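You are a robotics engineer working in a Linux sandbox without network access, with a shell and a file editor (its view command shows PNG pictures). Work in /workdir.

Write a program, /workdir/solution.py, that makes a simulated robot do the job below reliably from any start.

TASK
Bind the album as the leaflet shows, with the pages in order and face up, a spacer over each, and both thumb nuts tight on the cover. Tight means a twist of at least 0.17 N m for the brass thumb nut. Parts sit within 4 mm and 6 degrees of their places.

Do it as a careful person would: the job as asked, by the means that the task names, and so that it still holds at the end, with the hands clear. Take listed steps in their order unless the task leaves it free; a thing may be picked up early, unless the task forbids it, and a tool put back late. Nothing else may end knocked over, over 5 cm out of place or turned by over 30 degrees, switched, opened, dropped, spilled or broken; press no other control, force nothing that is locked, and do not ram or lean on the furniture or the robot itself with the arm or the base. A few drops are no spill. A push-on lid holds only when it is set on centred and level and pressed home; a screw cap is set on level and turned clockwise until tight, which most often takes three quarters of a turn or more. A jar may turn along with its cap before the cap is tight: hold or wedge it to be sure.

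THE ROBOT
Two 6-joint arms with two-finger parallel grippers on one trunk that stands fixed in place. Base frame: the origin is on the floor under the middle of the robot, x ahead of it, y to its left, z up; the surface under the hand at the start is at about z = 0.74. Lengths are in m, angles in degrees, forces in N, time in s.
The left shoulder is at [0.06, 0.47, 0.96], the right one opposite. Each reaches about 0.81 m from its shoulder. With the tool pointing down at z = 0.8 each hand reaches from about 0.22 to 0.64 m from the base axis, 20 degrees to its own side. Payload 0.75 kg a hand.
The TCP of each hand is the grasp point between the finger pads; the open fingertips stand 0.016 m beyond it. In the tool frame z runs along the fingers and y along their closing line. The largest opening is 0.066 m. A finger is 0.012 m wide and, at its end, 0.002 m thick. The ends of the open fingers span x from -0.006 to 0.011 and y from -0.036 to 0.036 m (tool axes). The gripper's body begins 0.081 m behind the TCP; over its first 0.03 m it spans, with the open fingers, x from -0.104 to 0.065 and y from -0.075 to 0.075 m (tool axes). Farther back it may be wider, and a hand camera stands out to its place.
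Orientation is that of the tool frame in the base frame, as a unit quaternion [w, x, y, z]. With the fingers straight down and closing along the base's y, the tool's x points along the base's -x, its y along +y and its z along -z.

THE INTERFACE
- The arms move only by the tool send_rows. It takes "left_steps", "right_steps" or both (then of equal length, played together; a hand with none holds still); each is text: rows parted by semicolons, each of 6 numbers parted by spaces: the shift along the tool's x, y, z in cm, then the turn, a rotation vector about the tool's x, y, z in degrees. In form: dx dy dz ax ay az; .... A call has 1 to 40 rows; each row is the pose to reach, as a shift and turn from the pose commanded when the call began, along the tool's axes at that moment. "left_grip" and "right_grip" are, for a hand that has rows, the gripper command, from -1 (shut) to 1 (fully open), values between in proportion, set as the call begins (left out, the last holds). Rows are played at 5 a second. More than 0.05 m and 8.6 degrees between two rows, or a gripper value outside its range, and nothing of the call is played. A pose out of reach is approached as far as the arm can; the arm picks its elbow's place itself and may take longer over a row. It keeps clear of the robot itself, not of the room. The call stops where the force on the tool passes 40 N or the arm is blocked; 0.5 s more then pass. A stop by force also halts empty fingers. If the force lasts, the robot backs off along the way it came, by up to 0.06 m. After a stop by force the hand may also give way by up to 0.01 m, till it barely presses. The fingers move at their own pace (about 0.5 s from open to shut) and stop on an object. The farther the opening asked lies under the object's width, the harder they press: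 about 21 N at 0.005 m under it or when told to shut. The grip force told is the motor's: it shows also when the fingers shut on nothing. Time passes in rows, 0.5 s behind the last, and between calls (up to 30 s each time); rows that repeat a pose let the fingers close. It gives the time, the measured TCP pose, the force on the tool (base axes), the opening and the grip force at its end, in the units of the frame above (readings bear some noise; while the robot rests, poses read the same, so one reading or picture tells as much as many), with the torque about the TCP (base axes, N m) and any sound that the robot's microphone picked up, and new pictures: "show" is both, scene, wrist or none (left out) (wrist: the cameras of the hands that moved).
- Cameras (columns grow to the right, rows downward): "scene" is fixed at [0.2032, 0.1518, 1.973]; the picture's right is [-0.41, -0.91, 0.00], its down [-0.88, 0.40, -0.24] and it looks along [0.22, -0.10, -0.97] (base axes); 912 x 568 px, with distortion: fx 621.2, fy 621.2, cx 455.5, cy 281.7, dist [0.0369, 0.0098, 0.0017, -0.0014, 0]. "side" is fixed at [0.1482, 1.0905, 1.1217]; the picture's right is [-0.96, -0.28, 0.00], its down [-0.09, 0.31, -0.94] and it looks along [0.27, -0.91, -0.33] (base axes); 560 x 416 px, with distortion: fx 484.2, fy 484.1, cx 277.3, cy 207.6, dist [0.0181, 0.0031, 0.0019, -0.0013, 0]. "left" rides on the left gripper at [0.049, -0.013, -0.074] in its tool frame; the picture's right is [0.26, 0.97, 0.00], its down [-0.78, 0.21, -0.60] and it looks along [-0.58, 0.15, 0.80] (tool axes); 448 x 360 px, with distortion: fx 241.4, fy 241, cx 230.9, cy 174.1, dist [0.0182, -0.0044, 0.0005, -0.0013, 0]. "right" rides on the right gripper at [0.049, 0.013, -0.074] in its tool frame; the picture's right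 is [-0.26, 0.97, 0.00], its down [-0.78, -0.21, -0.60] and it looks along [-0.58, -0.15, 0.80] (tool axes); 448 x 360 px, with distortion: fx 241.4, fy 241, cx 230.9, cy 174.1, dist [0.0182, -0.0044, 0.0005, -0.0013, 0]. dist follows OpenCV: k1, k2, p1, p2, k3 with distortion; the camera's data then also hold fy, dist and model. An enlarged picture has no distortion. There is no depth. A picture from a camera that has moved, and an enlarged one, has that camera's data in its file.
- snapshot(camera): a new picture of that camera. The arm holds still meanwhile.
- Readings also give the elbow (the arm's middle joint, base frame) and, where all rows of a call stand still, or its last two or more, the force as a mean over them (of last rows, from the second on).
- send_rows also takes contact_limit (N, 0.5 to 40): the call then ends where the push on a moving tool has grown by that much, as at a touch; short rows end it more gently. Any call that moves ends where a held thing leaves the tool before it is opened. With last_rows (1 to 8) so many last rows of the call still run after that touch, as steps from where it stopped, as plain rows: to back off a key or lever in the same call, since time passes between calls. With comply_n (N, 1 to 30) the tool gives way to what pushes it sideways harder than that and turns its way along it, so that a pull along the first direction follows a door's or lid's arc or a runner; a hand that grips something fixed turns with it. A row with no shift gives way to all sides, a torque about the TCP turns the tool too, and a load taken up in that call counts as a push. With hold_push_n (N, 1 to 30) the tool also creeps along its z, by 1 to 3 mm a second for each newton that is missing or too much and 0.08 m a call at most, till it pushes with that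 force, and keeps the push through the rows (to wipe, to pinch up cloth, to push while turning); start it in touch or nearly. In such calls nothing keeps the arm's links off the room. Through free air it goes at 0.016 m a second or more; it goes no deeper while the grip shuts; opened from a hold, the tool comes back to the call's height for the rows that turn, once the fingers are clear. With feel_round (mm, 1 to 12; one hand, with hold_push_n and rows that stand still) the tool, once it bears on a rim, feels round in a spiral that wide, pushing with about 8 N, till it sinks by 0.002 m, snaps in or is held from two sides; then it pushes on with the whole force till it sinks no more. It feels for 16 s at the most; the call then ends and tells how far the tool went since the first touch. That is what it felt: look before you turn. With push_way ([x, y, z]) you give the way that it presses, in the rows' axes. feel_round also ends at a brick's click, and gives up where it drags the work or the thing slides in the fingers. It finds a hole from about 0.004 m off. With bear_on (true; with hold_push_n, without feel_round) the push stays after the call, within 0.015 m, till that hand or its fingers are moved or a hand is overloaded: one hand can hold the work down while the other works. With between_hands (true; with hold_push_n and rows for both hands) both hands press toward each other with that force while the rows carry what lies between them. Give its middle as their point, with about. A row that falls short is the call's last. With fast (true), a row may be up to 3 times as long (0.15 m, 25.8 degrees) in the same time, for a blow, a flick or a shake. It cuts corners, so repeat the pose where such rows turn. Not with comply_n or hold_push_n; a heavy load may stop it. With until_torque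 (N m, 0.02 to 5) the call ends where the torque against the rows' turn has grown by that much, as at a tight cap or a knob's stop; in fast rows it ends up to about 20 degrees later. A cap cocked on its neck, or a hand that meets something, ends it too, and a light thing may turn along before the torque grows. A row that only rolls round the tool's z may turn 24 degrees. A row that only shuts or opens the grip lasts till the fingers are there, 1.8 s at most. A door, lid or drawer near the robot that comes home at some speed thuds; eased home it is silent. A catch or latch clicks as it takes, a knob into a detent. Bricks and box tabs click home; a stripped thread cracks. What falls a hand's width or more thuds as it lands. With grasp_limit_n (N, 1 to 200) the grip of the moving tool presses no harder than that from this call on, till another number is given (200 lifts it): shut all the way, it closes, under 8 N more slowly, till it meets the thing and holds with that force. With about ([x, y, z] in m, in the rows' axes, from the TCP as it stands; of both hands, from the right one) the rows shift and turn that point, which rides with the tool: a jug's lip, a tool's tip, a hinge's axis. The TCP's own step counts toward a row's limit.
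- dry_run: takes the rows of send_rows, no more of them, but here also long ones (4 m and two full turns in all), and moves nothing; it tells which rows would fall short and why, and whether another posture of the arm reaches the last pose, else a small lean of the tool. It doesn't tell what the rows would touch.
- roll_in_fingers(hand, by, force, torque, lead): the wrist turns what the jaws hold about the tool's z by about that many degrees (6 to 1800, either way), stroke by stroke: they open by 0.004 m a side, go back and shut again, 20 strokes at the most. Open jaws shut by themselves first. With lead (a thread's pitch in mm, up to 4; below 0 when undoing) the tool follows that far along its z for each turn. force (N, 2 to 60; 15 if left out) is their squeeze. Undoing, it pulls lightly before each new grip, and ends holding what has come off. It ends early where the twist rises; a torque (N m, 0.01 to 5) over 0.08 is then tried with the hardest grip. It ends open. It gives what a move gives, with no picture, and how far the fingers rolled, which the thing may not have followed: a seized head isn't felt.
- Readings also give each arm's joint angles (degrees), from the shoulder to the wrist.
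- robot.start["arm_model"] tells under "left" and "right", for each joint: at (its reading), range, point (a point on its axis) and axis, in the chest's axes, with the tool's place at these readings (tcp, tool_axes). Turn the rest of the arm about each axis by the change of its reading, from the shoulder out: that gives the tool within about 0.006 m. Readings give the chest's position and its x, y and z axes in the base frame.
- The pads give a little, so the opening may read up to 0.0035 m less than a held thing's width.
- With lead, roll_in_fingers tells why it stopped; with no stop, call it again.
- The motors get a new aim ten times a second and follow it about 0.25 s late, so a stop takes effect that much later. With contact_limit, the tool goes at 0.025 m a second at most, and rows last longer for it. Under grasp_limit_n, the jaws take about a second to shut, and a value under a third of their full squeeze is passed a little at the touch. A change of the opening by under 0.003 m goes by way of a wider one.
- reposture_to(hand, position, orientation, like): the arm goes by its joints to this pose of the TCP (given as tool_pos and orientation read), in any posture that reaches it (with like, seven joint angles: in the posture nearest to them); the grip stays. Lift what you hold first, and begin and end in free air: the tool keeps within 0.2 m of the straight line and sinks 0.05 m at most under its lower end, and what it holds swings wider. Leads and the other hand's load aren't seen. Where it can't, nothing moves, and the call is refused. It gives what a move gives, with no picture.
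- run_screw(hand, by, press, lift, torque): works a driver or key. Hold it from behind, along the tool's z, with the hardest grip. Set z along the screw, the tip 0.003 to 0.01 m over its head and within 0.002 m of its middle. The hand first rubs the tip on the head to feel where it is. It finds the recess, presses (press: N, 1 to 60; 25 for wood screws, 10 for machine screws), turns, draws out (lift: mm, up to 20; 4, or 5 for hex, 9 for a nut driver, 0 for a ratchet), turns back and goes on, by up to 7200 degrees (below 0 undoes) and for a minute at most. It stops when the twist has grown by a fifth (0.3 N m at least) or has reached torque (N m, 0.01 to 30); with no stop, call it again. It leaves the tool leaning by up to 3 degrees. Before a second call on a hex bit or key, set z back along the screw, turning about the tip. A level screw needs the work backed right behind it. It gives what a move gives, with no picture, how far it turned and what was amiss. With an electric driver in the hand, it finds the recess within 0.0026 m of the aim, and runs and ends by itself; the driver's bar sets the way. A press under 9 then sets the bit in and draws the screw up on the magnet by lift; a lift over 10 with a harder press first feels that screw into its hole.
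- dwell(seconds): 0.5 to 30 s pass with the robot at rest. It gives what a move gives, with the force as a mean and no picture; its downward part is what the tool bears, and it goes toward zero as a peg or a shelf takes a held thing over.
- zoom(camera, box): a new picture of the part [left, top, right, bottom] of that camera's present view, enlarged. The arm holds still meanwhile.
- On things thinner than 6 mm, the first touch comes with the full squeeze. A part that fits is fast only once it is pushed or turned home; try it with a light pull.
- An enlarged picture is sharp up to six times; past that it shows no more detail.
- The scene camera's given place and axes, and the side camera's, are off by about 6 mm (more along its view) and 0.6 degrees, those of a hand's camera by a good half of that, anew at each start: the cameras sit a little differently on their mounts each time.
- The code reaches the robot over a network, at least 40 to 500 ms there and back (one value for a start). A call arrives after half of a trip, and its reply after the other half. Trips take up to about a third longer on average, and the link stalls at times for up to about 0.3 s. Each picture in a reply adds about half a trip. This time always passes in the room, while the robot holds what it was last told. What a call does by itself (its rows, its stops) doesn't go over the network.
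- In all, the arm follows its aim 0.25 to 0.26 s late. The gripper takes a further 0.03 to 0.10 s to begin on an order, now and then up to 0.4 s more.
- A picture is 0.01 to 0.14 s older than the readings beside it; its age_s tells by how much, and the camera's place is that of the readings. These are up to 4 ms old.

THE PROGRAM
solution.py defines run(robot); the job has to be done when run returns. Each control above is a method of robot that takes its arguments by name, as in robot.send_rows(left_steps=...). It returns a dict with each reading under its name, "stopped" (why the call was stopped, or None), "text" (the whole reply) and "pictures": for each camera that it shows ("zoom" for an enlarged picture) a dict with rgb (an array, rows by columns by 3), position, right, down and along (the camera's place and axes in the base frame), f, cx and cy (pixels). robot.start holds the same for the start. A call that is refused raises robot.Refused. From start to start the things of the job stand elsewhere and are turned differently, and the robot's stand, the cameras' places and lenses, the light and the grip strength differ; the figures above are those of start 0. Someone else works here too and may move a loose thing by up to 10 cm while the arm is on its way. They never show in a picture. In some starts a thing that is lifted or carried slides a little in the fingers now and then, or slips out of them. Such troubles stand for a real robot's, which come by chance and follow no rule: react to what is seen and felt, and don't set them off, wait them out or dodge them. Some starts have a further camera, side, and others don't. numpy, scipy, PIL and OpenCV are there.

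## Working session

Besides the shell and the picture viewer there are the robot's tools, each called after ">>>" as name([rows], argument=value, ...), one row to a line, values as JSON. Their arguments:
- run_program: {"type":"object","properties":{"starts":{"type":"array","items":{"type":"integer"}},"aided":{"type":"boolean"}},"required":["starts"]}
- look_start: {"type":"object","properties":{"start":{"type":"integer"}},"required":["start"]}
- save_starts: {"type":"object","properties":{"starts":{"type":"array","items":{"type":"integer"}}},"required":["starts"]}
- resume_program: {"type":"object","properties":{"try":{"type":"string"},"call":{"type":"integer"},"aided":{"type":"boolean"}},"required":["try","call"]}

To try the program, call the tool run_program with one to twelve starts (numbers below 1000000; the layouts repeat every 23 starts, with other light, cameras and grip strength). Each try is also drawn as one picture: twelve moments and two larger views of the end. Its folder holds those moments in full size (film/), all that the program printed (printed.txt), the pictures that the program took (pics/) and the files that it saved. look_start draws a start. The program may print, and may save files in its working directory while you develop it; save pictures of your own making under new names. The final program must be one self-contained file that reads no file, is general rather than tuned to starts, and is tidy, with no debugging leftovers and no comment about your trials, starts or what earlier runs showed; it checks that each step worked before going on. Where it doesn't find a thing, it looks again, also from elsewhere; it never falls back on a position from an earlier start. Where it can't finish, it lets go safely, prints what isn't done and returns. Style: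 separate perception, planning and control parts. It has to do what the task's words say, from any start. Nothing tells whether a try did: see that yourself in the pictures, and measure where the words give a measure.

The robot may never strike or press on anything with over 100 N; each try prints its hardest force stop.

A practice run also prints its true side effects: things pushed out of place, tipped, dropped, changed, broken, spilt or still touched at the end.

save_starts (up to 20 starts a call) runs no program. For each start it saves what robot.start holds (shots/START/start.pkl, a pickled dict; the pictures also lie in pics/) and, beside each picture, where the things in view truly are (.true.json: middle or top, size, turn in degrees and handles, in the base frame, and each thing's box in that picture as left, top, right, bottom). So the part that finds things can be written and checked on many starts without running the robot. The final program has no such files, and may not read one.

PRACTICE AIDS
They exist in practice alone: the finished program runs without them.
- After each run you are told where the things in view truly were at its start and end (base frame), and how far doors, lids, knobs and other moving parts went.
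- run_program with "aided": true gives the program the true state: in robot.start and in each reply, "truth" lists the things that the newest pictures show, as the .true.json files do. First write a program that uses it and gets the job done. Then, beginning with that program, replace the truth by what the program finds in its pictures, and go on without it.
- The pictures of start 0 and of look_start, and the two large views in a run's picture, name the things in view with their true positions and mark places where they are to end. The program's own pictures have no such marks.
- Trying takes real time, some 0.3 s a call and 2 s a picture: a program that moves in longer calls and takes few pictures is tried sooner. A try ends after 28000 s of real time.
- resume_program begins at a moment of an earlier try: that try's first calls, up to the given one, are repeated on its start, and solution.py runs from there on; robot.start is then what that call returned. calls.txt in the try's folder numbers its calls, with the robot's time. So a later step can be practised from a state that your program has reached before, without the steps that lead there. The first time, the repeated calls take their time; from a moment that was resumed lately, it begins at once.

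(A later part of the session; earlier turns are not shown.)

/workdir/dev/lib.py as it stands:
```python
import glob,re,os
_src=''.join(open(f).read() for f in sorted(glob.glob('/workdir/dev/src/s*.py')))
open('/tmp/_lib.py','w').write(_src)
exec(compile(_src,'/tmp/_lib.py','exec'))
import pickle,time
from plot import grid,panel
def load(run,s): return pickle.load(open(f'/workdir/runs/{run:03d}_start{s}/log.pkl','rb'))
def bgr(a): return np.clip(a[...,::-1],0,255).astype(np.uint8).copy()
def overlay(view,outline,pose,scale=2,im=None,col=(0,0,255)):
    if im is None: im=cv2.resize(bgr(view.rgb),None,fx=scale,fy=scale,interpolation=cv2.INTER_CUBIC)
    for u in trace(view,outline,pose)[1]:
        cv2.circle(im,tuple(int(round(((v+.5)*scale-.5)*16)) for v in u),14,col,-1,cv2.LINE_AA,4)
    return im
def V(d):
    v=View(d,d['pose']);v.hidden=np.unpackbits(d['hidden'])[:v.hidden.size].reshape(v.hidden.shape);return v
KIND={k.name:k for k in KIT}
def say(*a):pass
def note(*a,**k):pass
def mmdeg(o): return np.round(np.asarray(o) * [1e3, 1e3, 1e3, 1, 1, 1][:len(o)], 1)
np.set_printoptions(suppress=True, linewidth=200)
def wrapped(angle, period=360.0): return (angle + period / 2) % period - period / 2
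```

```bash
cd /workdir/dev; python - <<'E'
from lib import *
L=load(53,148);n=0
for tag,d in L:
    if tag=='call':
        n+=1
        r=d['reply']
        if n in (673,685,696,697,698,706,707,708,713,714):
            print('-----',n,d['name'],{k:(v if len(str(v))<80 else str(v)[:80]) for k,v in d['kw'].items()})
            print({k:v for k,v in r.items() if k.startswith('right') or k in('t','stopped','sound')})
            if n in(697,707): print(r.get('text','')[:900]); print([ (t['name'],t['centre'],t['yaw'],t['tilt']) for t in r.get('truth',[])])
E
cat src/s5_arm.py
```

```text
----- 673 send_rows {'right_steps': '0.0000 -0.0000 0.0000 -0.0000 0.0000 3.9995; 0.0000 -0.0000 0.0000 -0.0000 0.000', 'until_torque': 0.24}
{'stopped': 'stopped in row 9 (right hand): the torque grew by the amount asked; the commanded pose is now the measured one', 't': 1522.4, 'right_tool_pos': [0.4451, -0.2635, 0.8205], 'right_orientation': [0.022, 0.969, -0.245, 0.04], 'right_force': [-0.9, 0.0, 1.6], 'right_moment': [0.02, 0.0, -0.14], 'right_opening': 0.0216, 'right_finger_force': 21.8, 'right_joint angles': [30.5, 27.4, 0.0, 99.3, -6.4, 51.9, -117.3], 'right_elbow': [0.2249, -0.3731, 1.1991], "right joints allow a turn about the tool's z of": [290.0, -50.0]}
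----- 685 send_rows {'right_steps': '-0.0000 -0.0000 0.0000 0.0000 0.0000 3.7859; -0.0000 -0.0000 0.0000 -0.0000 0.00', 'until_torque': 0.24}
{'stopped': 'stopped in row 11 (right hand): the torque grew by the amount asked; the commanded pose is now the measured one', 't': 1548.0, 'right_tool_pos': [0.5035, -0.2439, 0.8212], 'right_orientation': [0.017, 0.95, -0.31, 0.036], 'right_force': [-3.2, -1.8, -0.3], 'right_moment': [0.02, -0.15, 0.01], 'right_opening': 0.0218, 'right_finger_force': 22.3, 'right_joint angles': [28.8, 37.2, 0.0, 81.2, -5.0, 60.3, -112.7], 'right_elbow': [0.261, -0.3601, 1.1631], "right joints allow a turn about the tool's z of": [280.0, -60.0]}
----- 696 send_rows {'right_steps': '-0.4734 0.1935 0.7434 -0.6114 -1.0842 -0.0988; -0.9468 0.3869 1.4875 -1.2228 -2.'}
{'stopped': None, 't': 1568.8, 'right_tool_pos': [0.4447, -0.2638, 0.8244], 'right_orientation': [0.028, 0.999, 0.016, 0.033], 'right_force': [1.0, 0.6, 13.3], 'right_moment': [-0.02, 0.05, 0.02], 'right_opening': 0.023, 'right_finger_force': 21.8, 'right_joint angles': [30.3, 26.7, 0.0, 99.6, -5.9, 52.1, -148.1], 'right_elbow': [0.2219, -0.375, 1.2009], "right joints allow a turn about the tool's z of": [320.0, -20.0]}
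----- 697 send_rows {'right_steps': '0.0000 0.0000 0.0000 -0.0000 -0.0000 3.7662; 0.0000 0.0000 0.0000 -0.0000 -0.000', 'until_torque': 0.24}
{'stopped': None, 't': 1574.7, 'right_tool_pos': [0.4425, -0.2617, 0.8196], 'right_orientation': [0.008, 0.86, -0.509, 0.04], 'right_force': [2.5, 2.7, 5.7], 'right_moment': [0.07, 0.09, 0.07], 'right_opening': 0.0216, 'right_finger_force': 21.9, 'right_joint angles': [30.6, 27.3, 0.0, 99.7, -5.8, 51.7, -84.6], 'right_elbow': [0.2237, -0.373, 1.199], "right joints allow a turn about the tool's z of": [260.0, -90.0]}
t: 1574.7
left_tool_pos: [0.1208, 0.782, 0.9868]
left_orientation: [-0.023, -0.664, 0.747, -0.002]
left_force: [-0.2, 0.4, 0.4]
left_moment: [0.0, -0.02, 0.02]
left_opening: 0.0655
left_finger_force: 0.0
left_joint angles: [-78.1, -4.5, 0.0, 109.5, -1.4, 77.3, 5.5]
left_elbow: [0.0671, 0.5049, 1.2639]
right_tool_pos: [0.4425, -0.2617, 0.8196]
right_orientation: [0.008, 0.86, -0.509, 0.04]
right_force: [2.5, 2.7, 5.7]
right_moment: [0.07, 0.09, 0.07]
right_opening: 0.0216
right_finger_force: 21.9
right_joint angles: [30.6, 27.3, 0.0, 99.7, -5.8, 51.7, -84.6]
right_elbow: [0.2237, -0.373, 1.199]
right joints allow a turn about the tool's z of: [260.0, -90.0]
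chest position: [0.0001, -0.0, 0.9601]
chest axes: [[1.0, 0.0, 0.0], [0.0, 1.0, -0.0001], [0.0, 0.0001, 1.0]]
[('album back', [0.492, -0.32, 0.777], -73.0, 0), ('orange album page', [0.495, -0.326, 0.75], -73.0, 0), ('album spacer', [0.475, -0.261, 0.795], 107.0, 0), ('green album page', [0.493, -0.327, 0.761], -74.0, 0), ('album spacer', [0.474, -0.261, 0.762], 106.0, 0), ('purple album page', [0.493, -0.327, 0.772], -74.0, 0), ('album spacer', [0.475, -0.261, 0.752], -73.0, 0), ('yellow album page', [0.494, -0.327, 0.783], -73.0, 0), ('album spacer', [0.474, -0.261, 0.773], 107.0, 0), ('pink album page', [0.494, -0.326, 0.794], -73.0, 0), ('album spacer', [0.474, -0.261, 0.784], -74.0, 0), ('album cover', [0.492, -0.32, 0.807], -74.0, 0), ('brass thumb nut', [0.505, -0.252, 0.811], 167.0, 0), ('brass thumb nut', [0.443, -0.27, 0.81], 136.0, 0)]
----- 698 send_rows {'right_steps': '-0.2294 -0.8472 -0.9980 2.0128 -0.2754 -0.7735; -0.2294 -0.8472 -0.9980 2.0128 -'}
{'stopped': None, 't': 1575.7, 'right_tool_pos': [0.4426, -0.2617, 0.8197], 'right_orientation': [0.008, 0.859, -0.51, 0.041], 'right_force': [3.2, 1.7, 1.5], 'right_moment': [-0.06, 0.21, -0.01], 'right_opening': 0.0216, 'right_finger_force': 21.7, 'right_joint angles': [30.7, 27.3, 0.0, 99.6, -5.8, 51.7, -84.5], 'right_elbow': [0.2237, -0.373, 1.199], "right joints allow a turn about the tool's z of": [260.0, -90.0]}
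----- 706 send_rows {'right_steps': '-0.4824 0.1892 0.7567 -0.5665 -1.1611 -0.0951; -0.9648 0.3783 1.5142 -1.1331 -2.'}
{'stopped': None, 't': 1590.1, 'right_tool_pos': [0.4431, -0.2642, 0.8242], 'right_orientation': [0.028, 0.999, 0.035, 0.029], 'right_force': [-0.4, 0.0, 13.2], 'right_moment': [0.02, 0.1, -0.02], 'right_opening': 0.023, 'right_finger_force': 21.7, 'right_joint angles': [30.3, 26.7, 0.0, 99.6, -5.6, 52.3, -150.4], 'right_elbow': [0.2229, -0.3749, 1.2011], "right joints allow a turn about the tool's z of": [320.0, -20.0]}
----- 707 send_rows {'right_steps': '-0.0000 -0.0000 0.0000 -0.0000 -0.0000 21.4574; -0.0000 -0.0000 0.0000 0.0000 -0', 'until_torque': 0.12}
{'stopped': 'stopped in row 10 (right hand): the torque grew by the amount asked; the commanded pose is now the measured one', 't': 1594.5, 'right_tool_pos': [0.4439, -0.273, 0.8198], 'right_orientation': [0.028, 0.132, 0.99, -0.032], 'right_force': [0.6, 0.4, 1.4], 'right_moment': [0.05, 0.02, -0.17], 'right_opening': 0.023, 'right_finger_force': 22.3, 'right_joint angles': [29.4, 27.3, 0.0, 99.7, -6.1, 52.8, 48.3], 'right_elbow': [0.2259, -0.3761, 1.1988], "right joints allow a turn about the tool's z of": [120.0, -220.0]}
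t: 1594.5
left_tool_pos: [0.1208, 0.782, 0.9868]
left_orientation: [-0.023, -0.664, 0.747, -0.002]
left_force: [-0.4, 1.2, 0.2]
left_moment: [0.02, -0.01, -0.02]
left_opening: 0.0655
left_finger_force: 0.1
left_joint angles: [-78.1, -4.5, 0.0, 109.5, -1.4, 77.3, 5.5]
left_elbow: [0.0671, 0.5049, 1.2639]
right_tool_pos: [0.4439, -0.273, 0.8198]
right_orientation: [0.028, 0.132, 0.99, -0.032]
right_force: [0.6, 0.4, 1.4]
right_moment: [0.05, 0.02, -0.17]
right_opening: 0.023
right_finger_force: 22.3
right_joint angles: [29.4, 27.3, 0.0, 99.7, -6.1, 52.8, 48.3]
right_elbow: [0.2259, -0.3761, 1.1988]
right joints allow a turn about the tool's z of: [120.0, -220.0]
chest position: [0.0001, -0.0001, 0.9601]
chest axes: [[1.0, 0.0, 0.0], [0.0, 1.0, 0.0], [0.0, 0.0, 1.0]]
stopped in row 10 (right hand): the torque grew by the amount asked; the commanded pose is now the measured one
[('album back', [0.469, -0.339, 0.777], -91.0, 0), ('orange album page', [0.47, -0.346, 0.75], -90.0, 0), ('album spacer', [0.471, -0.277, 0.795], 89.0, 0), ('green album page', [0.468, -0.346, 0.761], -91.0, 0), ('album spacer', [0.47, -0.277, 0.762], 89.0, 0), ('purple album page', [0.468, -0.346, 0.772], -92.0, 0), ('album spacer', [0.471, -0.277, 0.751], -90.0, 0), ('yellow album page', [0.469, -0.346, 0.783], -91.0, 0), ('album spacer', [0.47, -0.277, 0.773], 89.0, 0), ('pink album page', [0.469, -0.345, 0.794], -91.0, 0), ('album spacer', [0.47, -0.277, 0.784], -92.0, 0), ('album cover', [0.469, -0.339, 0.806], -91.0, 0), ('brass thumb nut', [0.502, -0.278, 0.811], 149.0, 0), ('brass thumb nut', [0.438, -0.277, 0.81], -27.0, 0)]
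----- 708 send_rows {'right_steps': '0.0000 -0.0000 0.0000 -0.0000 -0.0000 0.0000; 0.0000 -0.0000 0.0000 -0.0000 -0.0', 'right_grip': 0.5151515151515151}
{'stopped': None, 't': 1595.9, 'right_tool_pos': [0.4438, -0.2738, 0.8236], 'right_orientation': [0.025, 0.126, 0.991, -0.036], 'right_force': [-1.1, -0.7, -3.4], 'right_moment': [0.03, -0.1, -0.03], 'right_opening': 0.0498, 'right_finger_force': 0.1, 'right_joint angles': [29.4, 27.0, 0.0, 99.3, -6.1, 54.0, 47.5], 'right_elbow': [0.225, -0.3769, 1.2], "right joints allow a turn about the tool's z of": [120.0, -220.0]}
----- 713 send_rows {'right_steps': '-0.4574 0.1780 0.7222 -0.5064 -1.0900 -0.3178; -0.9148 0.3559 1.4452 -1.0127 -2.'}
{'stopped': None, 't': 1605.1, 'right_tool_pos': [0.4403, -0.2618, 0.8244], 'right_orientation': [0.025, 0.998, 0.04, 0.03], 'right_force': [-0.5, 0.2, 14.1], 'right_moment': [-0.03, 0.12, -0.27], 'right_opening': 0.0221, 'right_finger_force': 22.2, 'right_joint angles': [30.6, 26.4, 0.0, 100.3, -5.3, 51.8, -150.8], 'right_elbow': [0.2209, -0.3749, 1.2019], "right joints allow a turn about the tool's z of": [320.0, -20.0]}
----- 714 send_rows {'right_steps': '-0.0000 0.0000 0.0000 0.0000 -0.0000 3.7710; -0.0000 0.0000 0.0000 0.0000 -0.000', 'until_torque': 0.24}
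{'stopped': 'stopped in row 5 (right hand): the torque grew by the amount asked; the commanded pose is now the measured one', 't': 1606.7, 'right_tool_pos': [0.4401, -0.2615, 0.8224], 'right_orientation': [0.023, 0.997, -0.061, 0.033], 'right_force': [-1.8, -0.2, 0.1], 'right_moment': [0.13, -0.13, -0.12], 'right_opening': 0.0216, 'right_finger_force': 22.1, 'right_joint angles': [30.7, 26.6, 0.0, 100.3, -5.5, 51.5, -139.0], 'right_elbow': [0.2211, -0.3741, 1.2021], "right joints allow a turn about the tool's z of": [310.0, -30.0]}


# =============================================================================
# Control: one arm
# =============================================================================

class Stopped(Trouble):
    """A call ended before its last row."""


class Arm:
    """Moves one hand to true poses, against sag, friction and reading errors."""

    def __init__(self, robot, side):
        self.robot, self.side = robot, side
        self.linkage = LINKAGES[side]
        self.reply = robot.start
        self.command = self.reading
        self.error = np.zeros(6)
        self.errors = []
        self.trim = np.zeros(6)
        self.mount = (shift(*-place_of(TIP)) @ shift(0.049, 0.013 * self.linkage.mirror, -0.0736)
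                      @ turn(z=90 + 14.85 * self.linkage.mirror) @ turn(x=-36.65))

    def read(self, name):
        return self.reply[f"{self.side}_{name}"]

    @property
    def reading(self):
        w, x, y, z = self.read("orientation")
        pose = shift(*self.read("tool_pos"))
        pose[:3, :3] = Rotation.from_quat([x, y, z, w]).as_matrix()
        return pose @ TIP

    @property
    def q(self):
        return self.linkage.joints(self.reading)

    @property
    def pose(self):
        """Where the hand truly is, as far as known."""
        return displaced(self.reading, self.error)

    def joints_at(self, pose):
        """The joint readings at a true pose."""
        return self.linkage.joints(displaced(pose, -self.error))

    def expect_error(self, pose):
        """The reading error to expect at a pose, from the nearest postures seen."""
        if not self.errors:
            return np.zeros(6)
        postures, errors = map(np.array, zip(*self.errors))
        distance = length((postures - self.linkage.joints(pose)) * [1, 1, 1, 1, 1, 0.15])
        weight = np.linspace(1, 2, len(errors)) / (distance + 3) ** 4
        return weight @ errors / (weight.sum() + 1 / 60 ** 4)

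    def send(self, commands, grip=None, **options):
        """Plays a list of commanded poses."""
        if "show" in options:
            commands = commands + commands[-1:]
        if grip is not None:
            options[f"{self.side}_grip"] = float(np.clip(2 * grip / WIDEST - 1, -1, 1))
        for first in range(0, len(commands), 40):
            batch = commands[first:first + 40]
            steps = [TIP @ inverse(self.command) @ pose @ inverse(TIP) for pose in batch]
            rows = [np.r_[100 * place_of(step), turn_of(step)] for step in steps]
            text = "; ".join(" ".join(f"{value:.4f}" for value in row) for row in rows)
            self.reply = self.robot.send_rows(**{f"{self.side}_steps": text}, **options)
            self.command = batch[-1]
            why = self.reply["stopped"] or "out of reach" in self.reply["text"] and "sent out of reach"
            if why:
                say("stopped", self.side, why, [l[-100:] for l in self.reply["text"].split("\n") if "out of reach" in l])  # DEV
                self.command = self.aim_for(self.pose, self.q)
                raise Stopped(f"the {self.side} arm was {why}")

    def aim_for(self, pose, start):
        """The command that brings the joints from start to rest at a true pose."""
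        q = self.joints_at(pose)
        least, most = self.linkage.play(q)
        way = np.clip((q - start) / 0.25, -1, 1)
        return self.linkage.hand(q - (least + most) / 2 + way * (most - least) / 2)

    @staticmethod
    def line(start, end, step):
        change = offset(start, end)
        rows = int(max(length(change[:3]) / step, length(change[3:]) / 8.3)) + 1
        return [displaced(start, change * (row + 1) / rows) for row in range(rows)]

    def move(self, *poses, step=0.03, far=False, **options):
        """Goes through true poses on straight lines; if far, the reading error changes on the way."""
        commands, q = [self.command], self.q
        for pose in poses:
            if far:
                self.error = self.expect_error(pose)
            commands += self.line(commands[-1], self.aim_for(pose, q), step)
            q = self.joints_at(pose)
        self.send(commands[1:], **options)
        if length(place_of(self.pose) - place_of(poses[-1])) > 0.03:
            raise Trouble(f"the {self.side} arm fell short")

    def aim_from_above(self, pose):
        """Joint angles at a true pose, the aims that bring them there while sinking, and a run-up to these."""
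        q, below = self.joints_at(pose), self.joints_at(raised(pose, -0.01))
        least, most = self.linkage.play(q)
        way = np.where((below - q) * [0, 1, 1, 0, 1, 0] < 0, -1, 1)
        aim = q - np.where(way > 0, least, most) + self.trim
        return q, aim, aim - way * (most - least + 0.5)

    def settle(self, pose, learning=0.4, **options):
        """Sinks to a true pose, each joint always coming from the same side, and learns from the miss."""
        q, aim, run_up = self.aim_from_above(pose)
        command, run_up = self.linkage.hand(aim), raised(self.linkage.hand(run_up), 3 * MM)
        self.send(self.line(self.command, run_up, 0.02) + [run_up] + self.line(run_up, command, 0.005) + [command],
                  **options)
        self.trim = np.clip(self.trim + learning * np.clip(q - self.q, -1, 1), -2, 2)

    def line_up(self, pose, points, tolerance):
        """Settles until some points, given at the pose, lie well over their places."""
        for attempt in range(12):
            self.settle(pose)
            miss = carry(self.pose @ inverse(pose), points) - points
            say("  settle", np.round(miss * 1e3, 2).tolist())  # DEV
            if length(miss * [1, 1, 0.3]).max() < tolerance * (1 + attempt / 12):
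                break

    def sink(self, start, end, step=0.004):
        """Goes on from one true pose to a lower one, with the joints loaded as they are."""
        aim = self.linkage.joints(self.command) + self.aim_from_above(end)[1] - self.aim_from_above(start)[1]
        commands = self.line(self.command, self.linkage.hand(aim), step)
        self.send(commands + commands[-1:])

    def bear_down(self, force):
        """Presses on what the hand holds or touches; a force of 0 eases off."""
        aim = self.linkage.joints(self.aim_for(self.pose, self.q)) + self.linkage.lead_for(self.q, force)
        commands = self.line(self.command, self.linkage.hand(aim), 0.015)
        self.send(commands + commands[-1:])

    def roll(self, end, step, **options):
        """Turns the last joint alone to an angle; tells whether a rising torque ended that."""
        angle = end - self.q[5]
        angles = np.linspace(0, angle, int(abs(angle) / step) + 2)[1:]
        try:
            self.send([rolled(self.command, part) for part in angles], **options)
        except Stopped as stop:
            if "torque" not in str(stop):
                raise
            return True
        return False

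    def reposture(self, pose):
        """Goes to a pose by the joints; this also tells the commanded pose anew."""
        tool = pose @ inverse(TIP)
        x, y, z, w = Rotation.from_matrix(tool[:3, :3]).as_quat()
        self.reply = self.robot.reposture_to(hand=self.side, position=place_of(tool).tolist(),
                                             orientation=[float(v) for v in (w, x, y, z)])
        self.command = pose
        self.error = self.expect_error(pose)

    def set_grip(self, opening, rows=3):
        self.send([self.command] * rows, grip=opening)

    def shut_gently(self):
        """Lets the fingers turn what they meet into line, without the force to squeeze it out, and then grips."""
        try:
            self.send([self.command], grip=0.0, grasp_limit_n=4)
        finally:
            self.send([self.command] * 3, grip=0.0, grasp_limit_n=200)

    def view(self, box=None):
        """The hand camera's newest view, or a part of it enlarged, with the fingers masked."""
        reply = self.robot.zoom(camera=self.side, box=box) if box else self.reply
        view = View(reply["pictures"]["zoom" if box else self.side], self.pose @ self.mount)
        for side in (1, -1):
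            view.hide(carry(self.pose, finger_corners(self.read("opening"), side)))
        return view

    def take_bearings(self):
        """Corrects the hand's turn and height by the mat's grid in the newest picture; gives the view."""
        view = self.view()
        camera = pose_from_grid(view)
        if camera is not None and (abs(offset(view.pose, camera)) < [1, 1, 12 * MM, 10, 10, 10]).all():
            self.error = offset(self.reading, camera @ inverse(self.mount)) * [0, 0, 1, 1, 1, 1]
            self.errors.append((self.q, self.error))
            view.pose, view.levelled = self.pose @ self.mount, True
        return view
```

```bash
cd /workdir/dev; python f5.py 47 48 49 50 51 52 2>&1 | cut -c1-170
```

```text
047_start111 F176:183 s17:16 F174:180 s34:7 s11:2 s6:7 s12:0 s2:?
047_start112 F207:191 s48:20 F200:175 s38:9 s8:8 s32:2 s13:4 s34:?
047_start113 F212:199 s18:19 F226:211 s15:11 s12:5 s16:2 s20:6 s17:?
047_start114 F266:237 s8:4 F232:233 s!64:27 F30:359 F25:0 s21:0 s22:22 s21:1 s22:1 s23:?
047_start115 F267:239 s9:6 F238:247 s36:10 s12:5 s21:1 s16:4 s22:?
047_start116 F194:175 s31:14 F167:172 s28:4 s39:11 s31:5 s6:6 s36:?
047_start117 F225:229 s7:4 F222:223 s7:6 s11:6 s9:5 s15:2 s10:?
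047_start118 F244:231 s47:23 F222:207 s9:8 s4:3 s14:6 s7:3 s18:?
047_start119 F213:200 s48:11 F212:194 s6:6 s5:6 s2:1 s7:5 s2:?
047_start120 F195:198 s21:4 F280:264 s21:10 s33:14 s22:4 s7:7 s23:?
047_start121 F244:230 s31:6 F259:238 s8:-1 s25:6 s39:3 s32:3 s44:?
047_start122 F264:236 s11:10 F237:225 s21:3 s5:3 s20:3 s11:3 s22:?
048_start123 F236:245 s13:7 F228:214 s19:13 s26:14 s21:2 s27:3 s22:?
048_start124 F203:186 s50:25 F227:231 s13:0 s8:8 s7:0 s8:2 s7:?
048_start125 F196:183 s28:8 F230:219 s11:0 s34:10 s11:4 s41:5 s16:?
048_start126 F226:190 s47:26 F217:184 s48:13 s19:3 s53:9 s24:1 s10:?
048_start127 F220:205 s8:8 F243:213 s33:10 s12:8 s34:5 s18:6 s43:?
048_start128 F190:195 s8:4 F186:178 s37:15 s18:10 s13:14 s18:2 s8:?
048_start129 F235:221 s31:19 F251:226 s34:4 s37:5 s34:3 s38:3 s34:?
048_start130 F170:156 s13:14 F184:168 s15:9 s11:6 s17:4 s14:5 s19:?
048_start131 
048_start132 F237:238 s8:6 F257:242 s39:4 s10:5 s38:5 s14:5 s3:?
048_start133 
048_start134 F184:190 s25:26 F234:208 s19:7 s23:3 s22:4 s28:-1 s27:?
051_start131 F236:221 s22:7 F251:222 s35:6 s31:10 s36:3 s34:3 s!65:28 F27:351 s7:?
051_start133 F216:220 s20:22 F212:197 s15:14 s17:2 s8:4 s17:2 s12:?
051_start151 F172:177 s8:9 F200:183 s33:10 s8:6 s32:1 s11:3 s34:?
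051_start153 F177:163 s11:11 F182:160 s12:9 s12:5 s14:3 s15:1 s18:?
051_start155 F267:240 s33:10 F178:146 s38:16 s15:3 s36:3 s19:2 s17:?
051_start156 F206:192 s15:14 F204:211 s20:3 s14:14 s23:3 s14:3 s25:?
051_start174 F172:176 s44:16 F168:173 s37:13 s6:6 s45:9 s7:3 s4:?
051_start176 F172:159 s!64:19 F23:6 s26:0 F225:197 s18:12 s!64:44 s23:0 s21:4 s23:0 s26:?
051_start178 F191:195 s6:6 F194:196 s9:5 s9:6 s11:2 s15:5 s10:?
051_start179 F230:235 s19:20 F219:223 s33:-1 s17:2 s32:2 s20:2 s32:?
052_start135 F221:213 s30:11 F225:225 s39:9 s32:7 s8:8 s50:15 s6:?
052_start136 F294:254 s23:2 F225:208 s17:16 s26:3 s23:6 s26:2 s24:?
052_start137 F189:193 s7:7 F223:209 s8:8 s11:8 s10:4 s13:3 s10:?
052_start138 F215:200 s10:6 F212:201 s11:7 s20:11 s15:5 s20:2 s16:?
052_start139 F181:179 s53:17 F223:209 s16:14 s11:6 s16:5 s12:5 s19:?
052_start140 F215:222 s33:3 F213:218 s25:1 s5:4 s26:1 s3:5 s31:?
052_start141 F236:224 s21:7 F240:229 s22:5 s30:13 s24:4 s35:5 s29:?
052_start142 F174:178 s38:8 F205:213 s32:12 s53:36 s40:8 s30:0 s11:?
052_start143 F199:197 s28:8 F190:190 s25:14 s6:6 s28:4 s4:5 s38:?
052_start144 F207:212 s28:9 F200:191 s16:15 s33:5 s14:3 s40:7 s15:?
052_start145 F217:198 s21:21 F215:202 s8:8 s14:3 s5:5 s18:2 s7:?
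052_start146 F242:242 s11:6 F232:237 s5:6 s15:6 s6:3 s16:1 s8:?
```

```bash
cd /workdir/dev; cat src/s0_base.py src/s1_parts.py
```

```text
"""Binds a post album with two arms.

The right arm threads every part on the posts while the left arm's camera
watches from the side. Both arms carry parts to where the right arm can work.
Poses are 4x4 matrices. A hand's pose is that of the point between its
fingertips, with the tool's axes. Lengths are in m, angles in degrees.
"""
import collections
import contextlib
import functools
import itertools

import cv2
import numpy as np
from scipy.fft import irfft2, rfft2
from scipy.ndimage import map_coordinates
from scipy.spatial.transform import Rotation

MM = 0.001
TABLE = 0.74
UP = np.array([0.0, 0.0, 1.0])


class Trouble(Exception):
    """A step did not work."""


# =============================================================================
# Geometry
# =============================================================================

def shift(x=0.0, y=0.0, z=0.0):
    pose = np.eye(4)
    pose[:3, 3] = x, y, z
    return pose


def turn(x=0.0, y=0.0, z=0.0):
    """The pose of a rotation vector."""
    pose = np.eye(4)
    pose[:3, :3] = cv2.Rodrigues(np.radians([x, y, z]))[0]
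    return pose


def flat(x, y, yaw, z=TABLE):
    return shift(x, y, z) @ turn(z=yaw)


def inverse(pose):
    return np.linalg.inv(pose)


def place_of(pose):
    return pose[:3, 3].copy()


def yaw_of(pose):
    return np.degrees(np.arctan2(pose[1, 0] - pose[0, 1], pose[0, 0] + pose[1, 1]))


def lean_of(pose):
    return np.degrees(np.arccos(min(1.0, abs(pose[2, 2]))))


def turn_of(pose):
    return Rotation.from_matrix(pose[:3, :3]).as_rotvec(degrees=True)


def carry(pose, points):
    return np.asarray(points, float) @ pose[:3, :3].T + pose[:3, 3]


def offset(start, end):
    """Shift and rotation vector, in outer axes, that take one pose to another."""
    return np.r_[place_of(end) - place_of(start), turn_of(end @ inverse(start))]


def displaced(pose, by):
    """The pose after an offset."""
    result = turn(*by[3:]) @ pose
    result[:3, 3] = pose[:3, 3] + by[:3]
    return result


def nudged(pose, by):
    """The pose after a shift and a rotation vector in its own axes."""
    return pose @ shift(*by[:3]) @ turn(*by[3:])


def raised(pose, height):
    return shift(z=height) @ pose


def length(vectors):
    return np.linalg.norm(vectors, axis=-1)


def unit(vectors):
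    return vectors / np.maximum(length(vectors), 1e-12)[..., None]


def sides_of(points):
    """Outward normals and offsets of the sides of the convex hull round points in a plane."""
    hull = cv2.convexHull(points.astype(np.float32))[:, 0].astype(float)
    sides = unit(np.roll(hull, -1, 0) - hull)
    normals = np.c_[sides[:, 1], -sides[:, 0]]
    return normals, (hull * normals).sum(1)


def distance_to(polygon, points):
    """About how far points lie outside a convex polygon; below 0 inside."""
    normals, offsets = sides_of(polygon)
    return (points[..., :2] @ normals.T - offsets).max(-1)


DOWN = turn(y=180)


# =============================================================================
# The arms' build
# =============================================================================

TIP = shift(0.0026, 0.0, 0.016)


def rolled(hand, angle):
    """A hand's pose after a turn of its last joint."""
    return hand @ inverse(TIP) @ turn(z=angle) @ TIP


class Linkage:
    """Kinematics, sag and friction of one arm."""

    UPPER, CRANK, FORE, HAND = 0.3, 0.06, 0.3, 0.2
    LOWEST = np.array([-110.0, -60.0, 26.0, -75.0, 12.0, -173.0])
    HIGHEST = np.array([110.0, 73.0, 150.0, 75.0, 123.0, 173.0])

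    def __init__(self, side):
        self.mirror = -1 if side == "left" else 1
        self.shoulder = np.array([0.06, -0.47 * self.mirror, 0.96])

    def frames(self, q):
        """The frame at each joint, and the hand's."""
        m = self.mirror
        links = (shift(*self.shoulder) @ turn(z=m * q[0]), turn(y=q[1]),
                 shift(self.CRANK, 0, self.UPPER) @ turn(y=q[2]),
                 shift(z=self.FORE) @ turn(z=m * q[3]), turn(y=q[4]), turn(z=m * q[5]),
                 shift(z=self.HAND) @ TIP)
        return list(itertools.accumulate(links, np.matmul))

    def hand(self, q):
        return self.frames(q)[-1]

    def joints(self, hand):
        """Joint angles for one hand pose or many; too far, the elbow comes out straight."""
        wrist = hand[..., :3, :] @ np.r_[-place_of(TIP) - self.HAND * UP, 1] - self.shoulder
        x, y, z = np.moveaxis(wrist, -1, 0)
        upper, crank = np.hypot(self.CRANK, self.UPPER), np.arctan2(self.CRANK, self.UPPER)
        bend = np.arccos(np.clip((length(wrist) ** 2 - upper ** 2 - self.FORE ** 2) / (2 * upper * self.FORE), -1, 1))
        slope = np.arctan2(np.hypot(x, y), z) + np.arctan2(upper * np.sin(bend), self.FORE + upper * np.cos(bend))
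        swing = np.arctan2(y, x)
        across = np.stack([-np.sin(swing), np.cos(swing), 0 * x], -1)
        along = np.stack([np.cos(swing) * np.sin(slope), np.sin(swing) * np.sin(slope), np.cos(slope)], -1)
        rest = np.stack([np.cross(across, along), across, along], -2) @ hand[..., :3, :3]
        m = self.mirror
        return np.degrees(np.stack([m * swing, slope - bend - crank, bend + crank,
                                    m * np.arctan2(rest[..., 1, 2], rest[..., 0, 2]),
                                    np.arccos(np.clip(rest[..., 2, 2], -1, 1)),
                                    m * np.arctan2(rest[..., 2, 1], -rest[..., 2, 0])], -1))

    def slack(self, q):
        """Degrees to the nearest limit of a joint; below 0 the posture is out of reach."""
        return np.minimum(q - self.LOWEST, self.HIGHEST - q).min(-1)

    def swing(self, start, end, step=0.033):
        """Hand poses, ends included, that swing about the shoulder and keep the wrist within its range."""
        centre = self.shoulder * [1, 1, 0]
        ends = []
        for pose in (start, end):
            x, y, z = place_of(pose) - centre
            ends.append(np.r_[self.joints(pose), np.hypot(x, y), np.arctan2(y, x), z])
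        rows = int(length(place_of(end) - place_of(start)) / step) + 1
        while True:
            poses = [start]
            for between in np.linspace(*ends, rows + 1)[1:-1]:
                pose = self.hand(between[:6])
                radius, bearing, z = between[6:]
                pose[:3, 3] = centre + [radius * np.cos(bearing), radius * np.sin(bearing), z]
                poses.append(pose)
            poses.append(end)
            changes = np.array([offset(a, b) for a, b in zip(poses, poses[1:])])
            excess = max(length(changes[:, :3]).max() / step, length(changes[:, 3:]).max() / 7.3)
            if excess <= 1:
                return poses
            rows = int(rows * excess) + 1

    def axes(self, frames):
        m = self.mirror
        return np.array([m * frames[0][:3, 2], frames[1][:3, 1], frames[2][:3, 1],
                         m * frames[3][:3, 2], frames[4][:3, 1], m * frames[5][:3, 2]])

    def play(self, q):
        """Least and most that each joint comes to rest beyond its aim."""
        frames = self.frames(q)
        shoulder, _, elbow, wrist, _, _, hand = (place_of(frame) for frame in frames)
        fore = (wrist - elbow) + 0.5 * (hand - wrist)
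        weights = [0 * UP, elbow - shoulder + 0.6 * fore, fore] + 2 * [hand - wrist] + [0 * UP]
        load = (self.axes(frames) * np.cross(weights, -UP)).sum(1)
        sag = load * [0, 3.3, 1.6, 3.3, 3.0, 0]
        friction = [0.27, 0.2, 0.3, 0.15, 0.12, 0.29] + abs(load) * [0, 1.45, 0.6, 0.5, 0.5, 0]
        return sag - friction, sag + friction

    def lead_for(self, q, force):
        """How far the joints' aims must lead for an upright hand to press straight down with a force in N."""
        frames = self.frames(q)
        levers = [place_of(frames[-1]) - place_of(frame) for frame in frames[:6]]
        return (self.axes(frames) * np.cross(levers, -force * UP)).sum(1) * [0, 0.29, 0.27, 0, 0, 0]


# =============================================================================
# The parts
# =============================================================================

def box(x0, x1, y0, y1):
    return np.array([[x0, y0], [x1, y0], [x1, y1], [x0, y1]], float)


def ring(x, y, radii, corners=20, phase=0.0):
    """A polygon round a point; several radii take turns."""
    angles = np.radians(phase) + np.arange(corners) * 2 * np.pi / corners
    return [x, y] + np.resize(radii, corners)[:, None] * np.c_[np.cos(angles), np.sin(angles)]


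class Outline:
    """Points along a part's edges. Corners are given in mm."""

    def __init__(self):
        self.rows = np.zeros((0, 9))
        self.rods = []

    def edge(self, start, end, spacing, side=(0, 0, 0)):
        """A straight edge; with a side, it shows only from that side."""
        start, end = np.array(start, float), np.array(end, float)
        count = max(1, int(length(end - start) / spacing))
        points = start + np.outer((np.arange(count) + 0.5) / count, end - start)
        rest = np.tile(np.r_[unit(end - start), side], (count, 1))
        self.rows = np.r_[self.rows, np.c_[points * MM, rest]]
        return self

    def loop(self, corners, z, spacing=2.5, side=0):
        """A level polygon whose edges count from outside (side 1), from inside (-1) or always."""
        for a, b in zip(corners, np.roll(corners, -1, 0)):
            self.edge([*a, z], [*b, z], spacing, side * np.array([b[1] - a[1], a[0] - b[0], 0]))
        return self

    def rod(self, x, y, radius, heights):
        """An upright cylinder, whose flanks depend on the point of view."""
        self.rods.append((np.array([[x, y, z] for z in heights]) * MM, radius * MM))
        return self

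    def seen_from(self, eye):
        points, tangents, sides = np.split(self.rows, 3, axis=1)
        facing = ((eye - points) * sides).sum(1) >= 0
        for axis, radius in self.rods:
            flank = radius * unit(np.cross(eye - axis[0], UP))
            points = np.r_[points, axis + flank, axis - flank]
            tangents = np.r_[tangents, np.tile(UP, (2 * len(axis), 1))]
            facing = np.r_[facing, np.ones(2 * len(axis), bool)]
        return points, tangents, facing


class Kind:
    """What one kind of part looks like and where it is gripped.

    A part's frame lies on its underside, midway between its holes, with x
    away from the spine. Lengths are given in mm and kept in m.
    """

    def __init__(self, name, body, thickness, height, paint, grips, period=360):
        self.name, self.period, self.paints = name, period, [paint]
        self.body = body * MM
        self.thickness, self.height = thickness * MM, height * MM
        self.grips = [(np.array(point) * MM, way, width * MM) for point, way, width in grips]
        self.middle = np.r_[(self.body.min(0) + self.body.max(0)) / 2, 0.0]
        self.radius = length(self.body - self.middle[:2]).max()
        self.outline = Outline().loop(body, thickness, side=0 if thickness > 5 else -1).loop(body, 0, side=1)

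    def with_holes(self):
        for y in POSTS:
            self.outline.loop(ring(0, y, 3.1, 12), self.thickness / MM)
        return self


POSTS = (-32, 32)
POST_TOP = 73 * MM
MAT, WOOD, BLUE, DARK = (66, 65, 63), (212, 178, 125), (55, 73, 103), (25, 22, 20)


def page(name, colour, photo, tab, ornament, ways):
    body = np.r_[box(-14, 138, -54, 54)[:2], box(138, 151, tab - 9, tab + 9), box(-14, 138, -54, 54)[2:]]
    paint = [(body, colour), (box(12.5, 62.5, -33, 41), (235, 232, 225)), (box(14.5, 60.5, -31, 4), photo[0]),
             (box(14.5, 60.5, 4, 39), photo[1]), (ornament, WOOD)]
    grips = [((86 + out * np.cos(np.radians(way)), out * np.sin(np.radians(way)), 2), way, width)
             for way, width, out in ways]
    kind = Kind(name + " page", body, 2, 11, paint, grips).with_holes()
    kind.outline.loop(ornament, 11)
    return kind


HOUSE = np.array([[71, -15], [101, -15], [101, 5], [86, 18], [71, 5]], float)
PAGES = [
    page("orange", (238, 142, 58), ((70, 50, 80), (170, 100, 85)), -41, ring(86, 0, 16, 32),
         [(way, 32, 0) for way in range(0, 180, 20)]),
    page("green", (90, 160, 86), ((85, 115, 65), (185, 195, 210)), -20, HOUSE, [(0, 30, 0), (90, 33, 1.5)]),
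    page("purple", (150, 92, 178), ((45, 40, 42), (55, 45, 48)), 0, ring(86, 0, (19, 11.5), 10, 90),
         [(way, 33, 2.5) for way in range(18, 360, 72)]),
    page("yellow", (240, 218, 75), ((130, 180, 170), (140, 180, 220)), 20, ring(86, 0, 18, 6),
         [(way, 31, 0) for way in (30, 90, 150)]),
    page("pink", (238, 155, 172), ((90, 125, 65), (180, 190, 205)), 41, ring(86, 0, (18, 16, 13, 16), 24),
         [(way, 31, 0) for way in (30, 90, 150)]),
]

BOARD, PLAQUE, LINING = box(-15.7, 139.7, -55.7, 55.7), box(44, 106, -17, 17), box(15, 135, -50, 50)
STRIPS = box(23, 134, 32, 44.5), box(23, 134, -44.5, -32)
COVER = Kind("cover", BOARD, 5, 14, [(BOARD, BLUE), (PLAQUE, WOOD)] + [(s, (230, 140, 165)) for s in STRIPS],
             [((66, 0, 5), 90, 34)]).with_holes()
COVER.outline.loop(PLAQUE, 14).loop(STRIPS[0], 5).loop(STRIPS[1], 5)

BACK = Kind("back", BOARD, 5, 73, [(BOARD, BLUE), (LINING, (228, 215, 180))],
            [((0, y, 22), way, 5) for y in POSTS for way in range(-60, 61, 20)])
BACK.outline.loop(LINING, 5)
for post in POSTS:
    BACK.outline.rod(0, post, 2.5, range(8, 64, 4))

BAR = box(-11, 11, -54, 54)
SPACER = Kind("spacer", BAR, 9, 9, [(BAR, (175, 140, 98))] + [(ring(0, y, 3.1), DARK) for y in POSTS],
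              [((0, end * (31 - abs(way) / 5), 0), way,
                (22 + 12 * abs(np.sin(np.radians(way)))) / np.cos(np.radians(way)))
               for end in (0, -1, 1) for way in (0, -20, 20, -38, 38, -50, 50)], period=180).with_holes()
for corner in BAR:
    SPACER.outline.edge([*corner, 0.5], [*corner, 8.5], 1.0, [corner[0], 0, 0])

DISC, BORE = ring(0, 0, 12, 32), ring(0, 0, 2.65, 16)
NUT = Kind("nut", DISC, 12, 12, [(DISC, (135, 102, 42)), (BORE, DARK)],
           [((0, 0, 2), way, 24) for way in range(0, 180, 15)], period=0)
NUT.paints.append([(DISC, (255, 240, 150)), (BORE, (70, 55, 25))])
NUT.outline = Outline().loop(DISC, 12, 1.0).loop(DISC, 3, 1.0, side=1).loop(BORE, 12)

STACK = [kind for sheet in PAGES for kind in (sheet, SPACER)] + [COVER]
KIT = [BACK] + STACK + [NUT, NUT]


def level_of(count):
    """The height of the stack with so many parts on the back."""
    return BACK.thickness + sum(kind.thickness for kind in STACK[:count])


def album_outline(count, whole):
    """The edges of the back and its posts under so many parts; if whole, also those of the parts."""
    outline = Outline().loop(BOARD, 4.7, 1.5, side=-1).loop(BOARD, 0.3, 1.5, side=1)
    for y in POSTS:
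        outline.rod(0, y, 2.38, np.arange(level_of(count) / MM + 1.5, 72.5, 0.6))
        outline.loop(ring(0, y, 2.2, 12), 72.8, side=-1)
    if count == 0:
        outline.loop(LINING, 5)
    for index, kind in enumerate(STACK[:count] if whole else []):
        outline.rows = np.r_[outline.rows, kind.outline.rows + np.eye(9)[2] * level_of(index)]
    return outline


def block(kind, pose, margin):
    """The box that a part fills, grown by a margin in mm."""
    low, high = kind.body.min(0) / MM, kind.body.max(0) / MM
    return pose, (*low - margin, -margin), (*high + margin, kind.thickness / MM + margin)


def finger_outline(opening):
    """The edges of both fingers that stand out in the hand's own camera."""
    outline = Outline()
    for side in (1, -1):
        tip = np.array([0.0, side * opening / 2 / MM, 0.0])
        inner, outer = np.array([-0.349, 0.095 * side, -1]), np.array([0.202, 0.431 * side, -1])
        heel, toe = tip + [-4.85, 0, 0], tip + [4.95, 1.93 * side, 0]
        outline.edge(tip + [-3, 0, 0], tip + [3, 0, 0], 0.6)
        outline.edge(heel + 2 * inner, heel + 20 * inner, 1.0).edge(toe + 2 * outer, toe + 14 * outer, 0.8)
    return outline


def finger_corners(opening, side):
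    """Corners round one finger, in the hand's frame."""
    corners = np.array([[6, -1, 1], [-6, -1, 1], [6, 3, 1], [-6, 3, 1], [12, 9, -16], [-19, 2, -38],
                        [12, 45, -30], [0, 60, -45], [-25, 50, -60], [-29, 4, -62]])
    return (corners * MM + [0, opening / 2, 0]) * [1, side, 1]
```

```bash
cd /workdir/runs; sed -n 436,475p 053_start147/say.txt | cut -c1-200; echo ======; grep -n -B28 -A14 TROUBLE 053_start149/say.txt | cut -c1-220
```

```text
[602] CHECKPOINT fastening a nut
[605] map album 0.79 [ 1.5 -2.7  0.9  0.   0.  -0.1]
[605] map 0 of 1 []
[606] scan right ['nut']
[607] scan right []
[607] move nut right tilt 18  [ 0.324 -0.211] -> (array([ 0.439, -0.416]), -150)
[608] look right nut grid False quality 1.48 moved [-4.4  4.9 -1.8  0.5  0.5 -0.1] err [-0.7 -0.7  1.3  0.1]
[609] look right nut grid False quality 1.48 moved [-0.1 -0.7 -0.   0.2  0.   0.2] err [-0.7 -0.7  1.3  0.1]
[611] stopped right sent out of reach ["as the arm can: row 2 (row 2: the arm would meet the robot's body; short by 0.004 m and 0.0 degrees)"]
[611] TROUBLE fastening a nut the right arm was sent out of reach 
[616] map album 0.79 [ 1.4 -2.3  0.9  0.   0.  -0.1]
[616] map 1 of 1 [('nut', np.float64(0.51))]
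[616] move nut right tilt 18  [ 0.32  -0.207] -> (array([ 0.454, -0.476]), -150)
[617] look right nut grid True quality 1.58 moved [ 1.4 -2.   0.1 -0.7 -0.5  0.1] err [ 2.7 -2.5  1.  -0.7]
[618] look right nut grid False quality 1.50 moved [-0.6  1.6  2.5  1.1  0.1  0. ] err [ 2.7 -2.5  1.  -0.7]
[620] grasp off [-2.4  0.8  1.8 -0.2  0.1  0.4]
[621] closed 0.023 21.3 off [-0.9  2.5  1.5  0.1 -0.2  0.4]
[623] placed 0.023 [-2.3  0.8 -1.4  0.1  0.4  0.3]
[625] move nut right tilt 0  [ 0.45  -0.477] -> None
[626] look right nut grid True quality 1.81 moved [-3.2  0.7 -0.1  0.   0.  -0. ] err [-0.1  0.5  1.6  0. ]
[627] look right nut grid True quality 1.82 moved [ 0.6  0.4 -0.1  0.   0.  -0.1] err [0.1 0.6 1.6 0. ]
[627] collar 0.03
[629] grasp off [-1.3 -0.6  0.3  0.1  0.5 -0.1]
[630] closed 0.0215 21.4 off [-0.6 -0.1 -0.3  0.2  0.3 -0.1]
[631] cover share 0.73 [ 3.7 -3.4  1.8  0.  -0.2  0. ]
[633] held nut share 0.99 [ 0.5  0.4 -0.6 -0.   0.  -0. ]
[633] cover share 0.75 [-0.1 -0.   0.2 -0.1 -0.3 -0.1]
[633] post share 1.00 [-0.02 -0.08  0.  ]
[633] nut rel [ -0.7   -0.47 120.04  -0.23   0.15  -0.42]
[635] held nut share 0.80 [ 0.   0.1 -1.7 -0.   0.  -0. ]
[635] cover share 0.61 [-0.2  0.4 -0.6 -0.1 -0.3  0.1]
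[635] nut rel [-1.02 -1.87 78.39  0.25  0.   -0.16]
[636]   settle [[0.6, 0.08, 0.98]]
[637]   settle [[-0.68, -0.89, -2.12]]
[638]   settle [[0.66, 0.08, 0.29]]
[639]   settle [[-2.52, -1.1, -1.92]]
[640]   settle [[-0.6, -0.96, -0.32]]
[641]   settle [[0.97, 1.25, 0.19]]
[642]   settle [[1.75, 0.32, 0.69]]
[643]   settle [[-1.39, 0.59, -0.42]]
======
61-[91] placed 0.0303 [-0.7 -0.9 -0.4 -0.1 -0.1 -0. ]
62-[93] move orange page right tilt 0  [ 0.339 -0.036] -> None
63-[97] look right orange page grid False quality 1.72 moved [ 5.3  6.5 -0.3 -0.2 -1.4 -0.8] err [ 1.6  1.5  0.1 -2.3]
64-[98] look right orange page grid False quality 1.63 moved [-1.  -0.1  0.  -0.1  0.1  0.2] err [ 1.6  1.5  0.1 -2.3]
65-[100] grasp off [-0.6 -0.4  0.8 -0.2  0.1 -0. ]
66-[101] closed 0.0304 32.8 off [ 0.3  1.2  0.8  0.  -0.1 -0. ]
67-[104] post False [-1.8 -0.2  2.3 -0.1] [-1.   2.4 -6.4 -2.7  0.2  1.3]
68-[105] post True [-1.5 -1.9  1.8 -1.3] [-2.5 -0.5  5.3  2.9 -0.3 -1.1]
69-[106] post True [ 3.5 -1.4  3.  -2. ] [-3.3 -3.7  3.9 -0.4  0.6 -0.8]
70-[107] sight orange page share 0.91 0.99 rel [ 5.  -3.2 84.7 -0.3  0.3  0.1] surprise [ 8.1 -6.4 -2.8 -0.   0.3 -1.1] album [0.2 0.8 1.4 0.3]
71-[109] sight orange page share 0.98 0.98 rel [-0.7  0.4 80.9  0.2  0.   0.4] surprise [-1.8  0.8  2.3  0.2  0.1  0.3] album [-0.1  0.   0.1  0. ]
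72-[110]   settle [[-1.21, -0.07, -0.69], [-1.22, -0.42, -0.74]]
73-[111]   settle [[-1.21, -1.3, -0.26], [-1.21, -1.39, -0.44]]
74-[112]   settle [[1.53, 0.11, 0.48], [1.52, -0.24, 0.56]]
75-[113]   settle [[-0.14, -1.04, 0.18], [-0.14, -1.01, 0.14]]
76-[114]   settle [[-1.19, -0.3, -2.21], [-1.19, -0.39, -2.65]]
77-[115]   settle [[-1.04, 0.88, -0.36], [-1.04, 0.91, -0.41]]
78-[116]   settle [[1.02, -0.31, 1.46], [1.02, -0.16, 1.8]]
79-[117]   settle [[-0.36, 0.69, -0.79], [-0.36, 0.59, -0.84]]
80-[118]   settle [[-0.2, -0.84, 1.01], [-0.2, -0.81, 1.09]]
81-[119]   settle [[1.62, -0.03, 0.11], [1.62, 0.01, -0.06]]
82-[120]   settle [[-1.04, -0.04, 0.48], [-1.04, -0.01, 0.44]]
83-[121]   settle [[-0.1, 0.06, 0.41], [-0.1, 0.09, 0.49]]
84-[123] sight orange page share 0.99 0.99 rel [-0.3  0.3 68.   0.1 -0.  -0.1] surprise [ 0.2  0.2  0.1  0.  -0.1 -0.1] album [-0.2 -0.1 -0.1  0. ]
85-[125] sight orange page share 0.97 0.99 rel [-0.6  0.5 61.2  0.1 -0.1 -0.2] surprise [-0.2  0.1  0.1 -0.  -0.  -0.1] album [0.1 0.1 0.  0. ]
86-[127] sight orange page share 0.96 0.88 rel [-0.8 -0.9  8.2 -0.  -0.4  0.9] surprise [-1.2  0.2  2.  -0.  -0.4  1.1] album [ 0.1 -0.7 -1.9 -1.2]
87-[131] sight orange page share 0.95 0.92 rel [-1.  -0.3  8.5 -0.2 -0.2  0.4] surprise [-1.  -0.3  3.5 -0.2 -0.2  0.4] album [-0.4  0.4 -1.   0.4]
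88-[132] sight orange page share 0.93 0.90 rel [-1.1 -0.3  8.  -0.  -0.1 -0.2] surprise [-1.1 -0.3  3.  -0.  -0.1 -0.2] album [-0.1 -0.2  0.4  0.5]
89:[132] TROUBLE threading the orange page the orange page does not lie on the stack 
90-[138] find lost orange page quality 1.72 [ 2.4 -1.1  1.3 -0.1 -0.5  0.2] z 6.5 lean 0.5
91-[140] map album 0.48 [-181.7 -179.8    0.     0.     0.    73. ]
92-[140] map 13 of 13 [('orange page', 0.0)]
93-[142] post True [-0.2 -1.4  2.4 -1.5] [ 2.6 -0.7 -3.1 -0.4 -0.5  0.1]
94-[143] sight orange page share 0.92 0.96 rel [-1.1 -0.2  6.1 -0.  -0.  -0.3] surprise [-1.1 -0.2  1.1 -0.  -0.  -0.3] album [-0.1  1.   1.1  0.4]
95-[143] CHECKPOINT threading the spacer
96-[143] move spacer right tilt 0  [ 0.502 -0.259] -> None
97-[144] look right spacer grid True quality 1.87 moved [-2.7  3.4  0.2  0.   0.  -0.1] err [ 1.1  1.2 -0.3 -2.3]
98-[145] look right spacer grid True quality 1.84 moved [-0.1 -0.3  0.3 -0.   0.  -0. ] err [ 0.5  1.1 -0.3 -2.5]
99-[147] grasp off [ 0.  -0.6  0.3 -0.   0.   0.2]
100-[148] closed 0.0207 33.1 off [ 0.  -0.6 -0.2 -0.   0.   0.3]
101-[150] sight spacer share 0.99 0.83 rel [-0.9  0.5 88.2 -1.4  0.2 -0.7] surprise [-2.4  0.6  0.3  0.1 -0.1 -0.3] album [ 0.4  0.  -0.1  0.1]
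102-[152] sight spacer share 1.00 0.85 rel [-1.   0.  77.1  0.1 -0.2  0.1] surprise [ 0.4 -0.2  0.1  0.1 -0.   0.2] album [ 0.   0.  -0.   0.1]
103-[153]   settle [[0.29, -0.12, 2.12], [0.29, -0.14, 2.08]]
```

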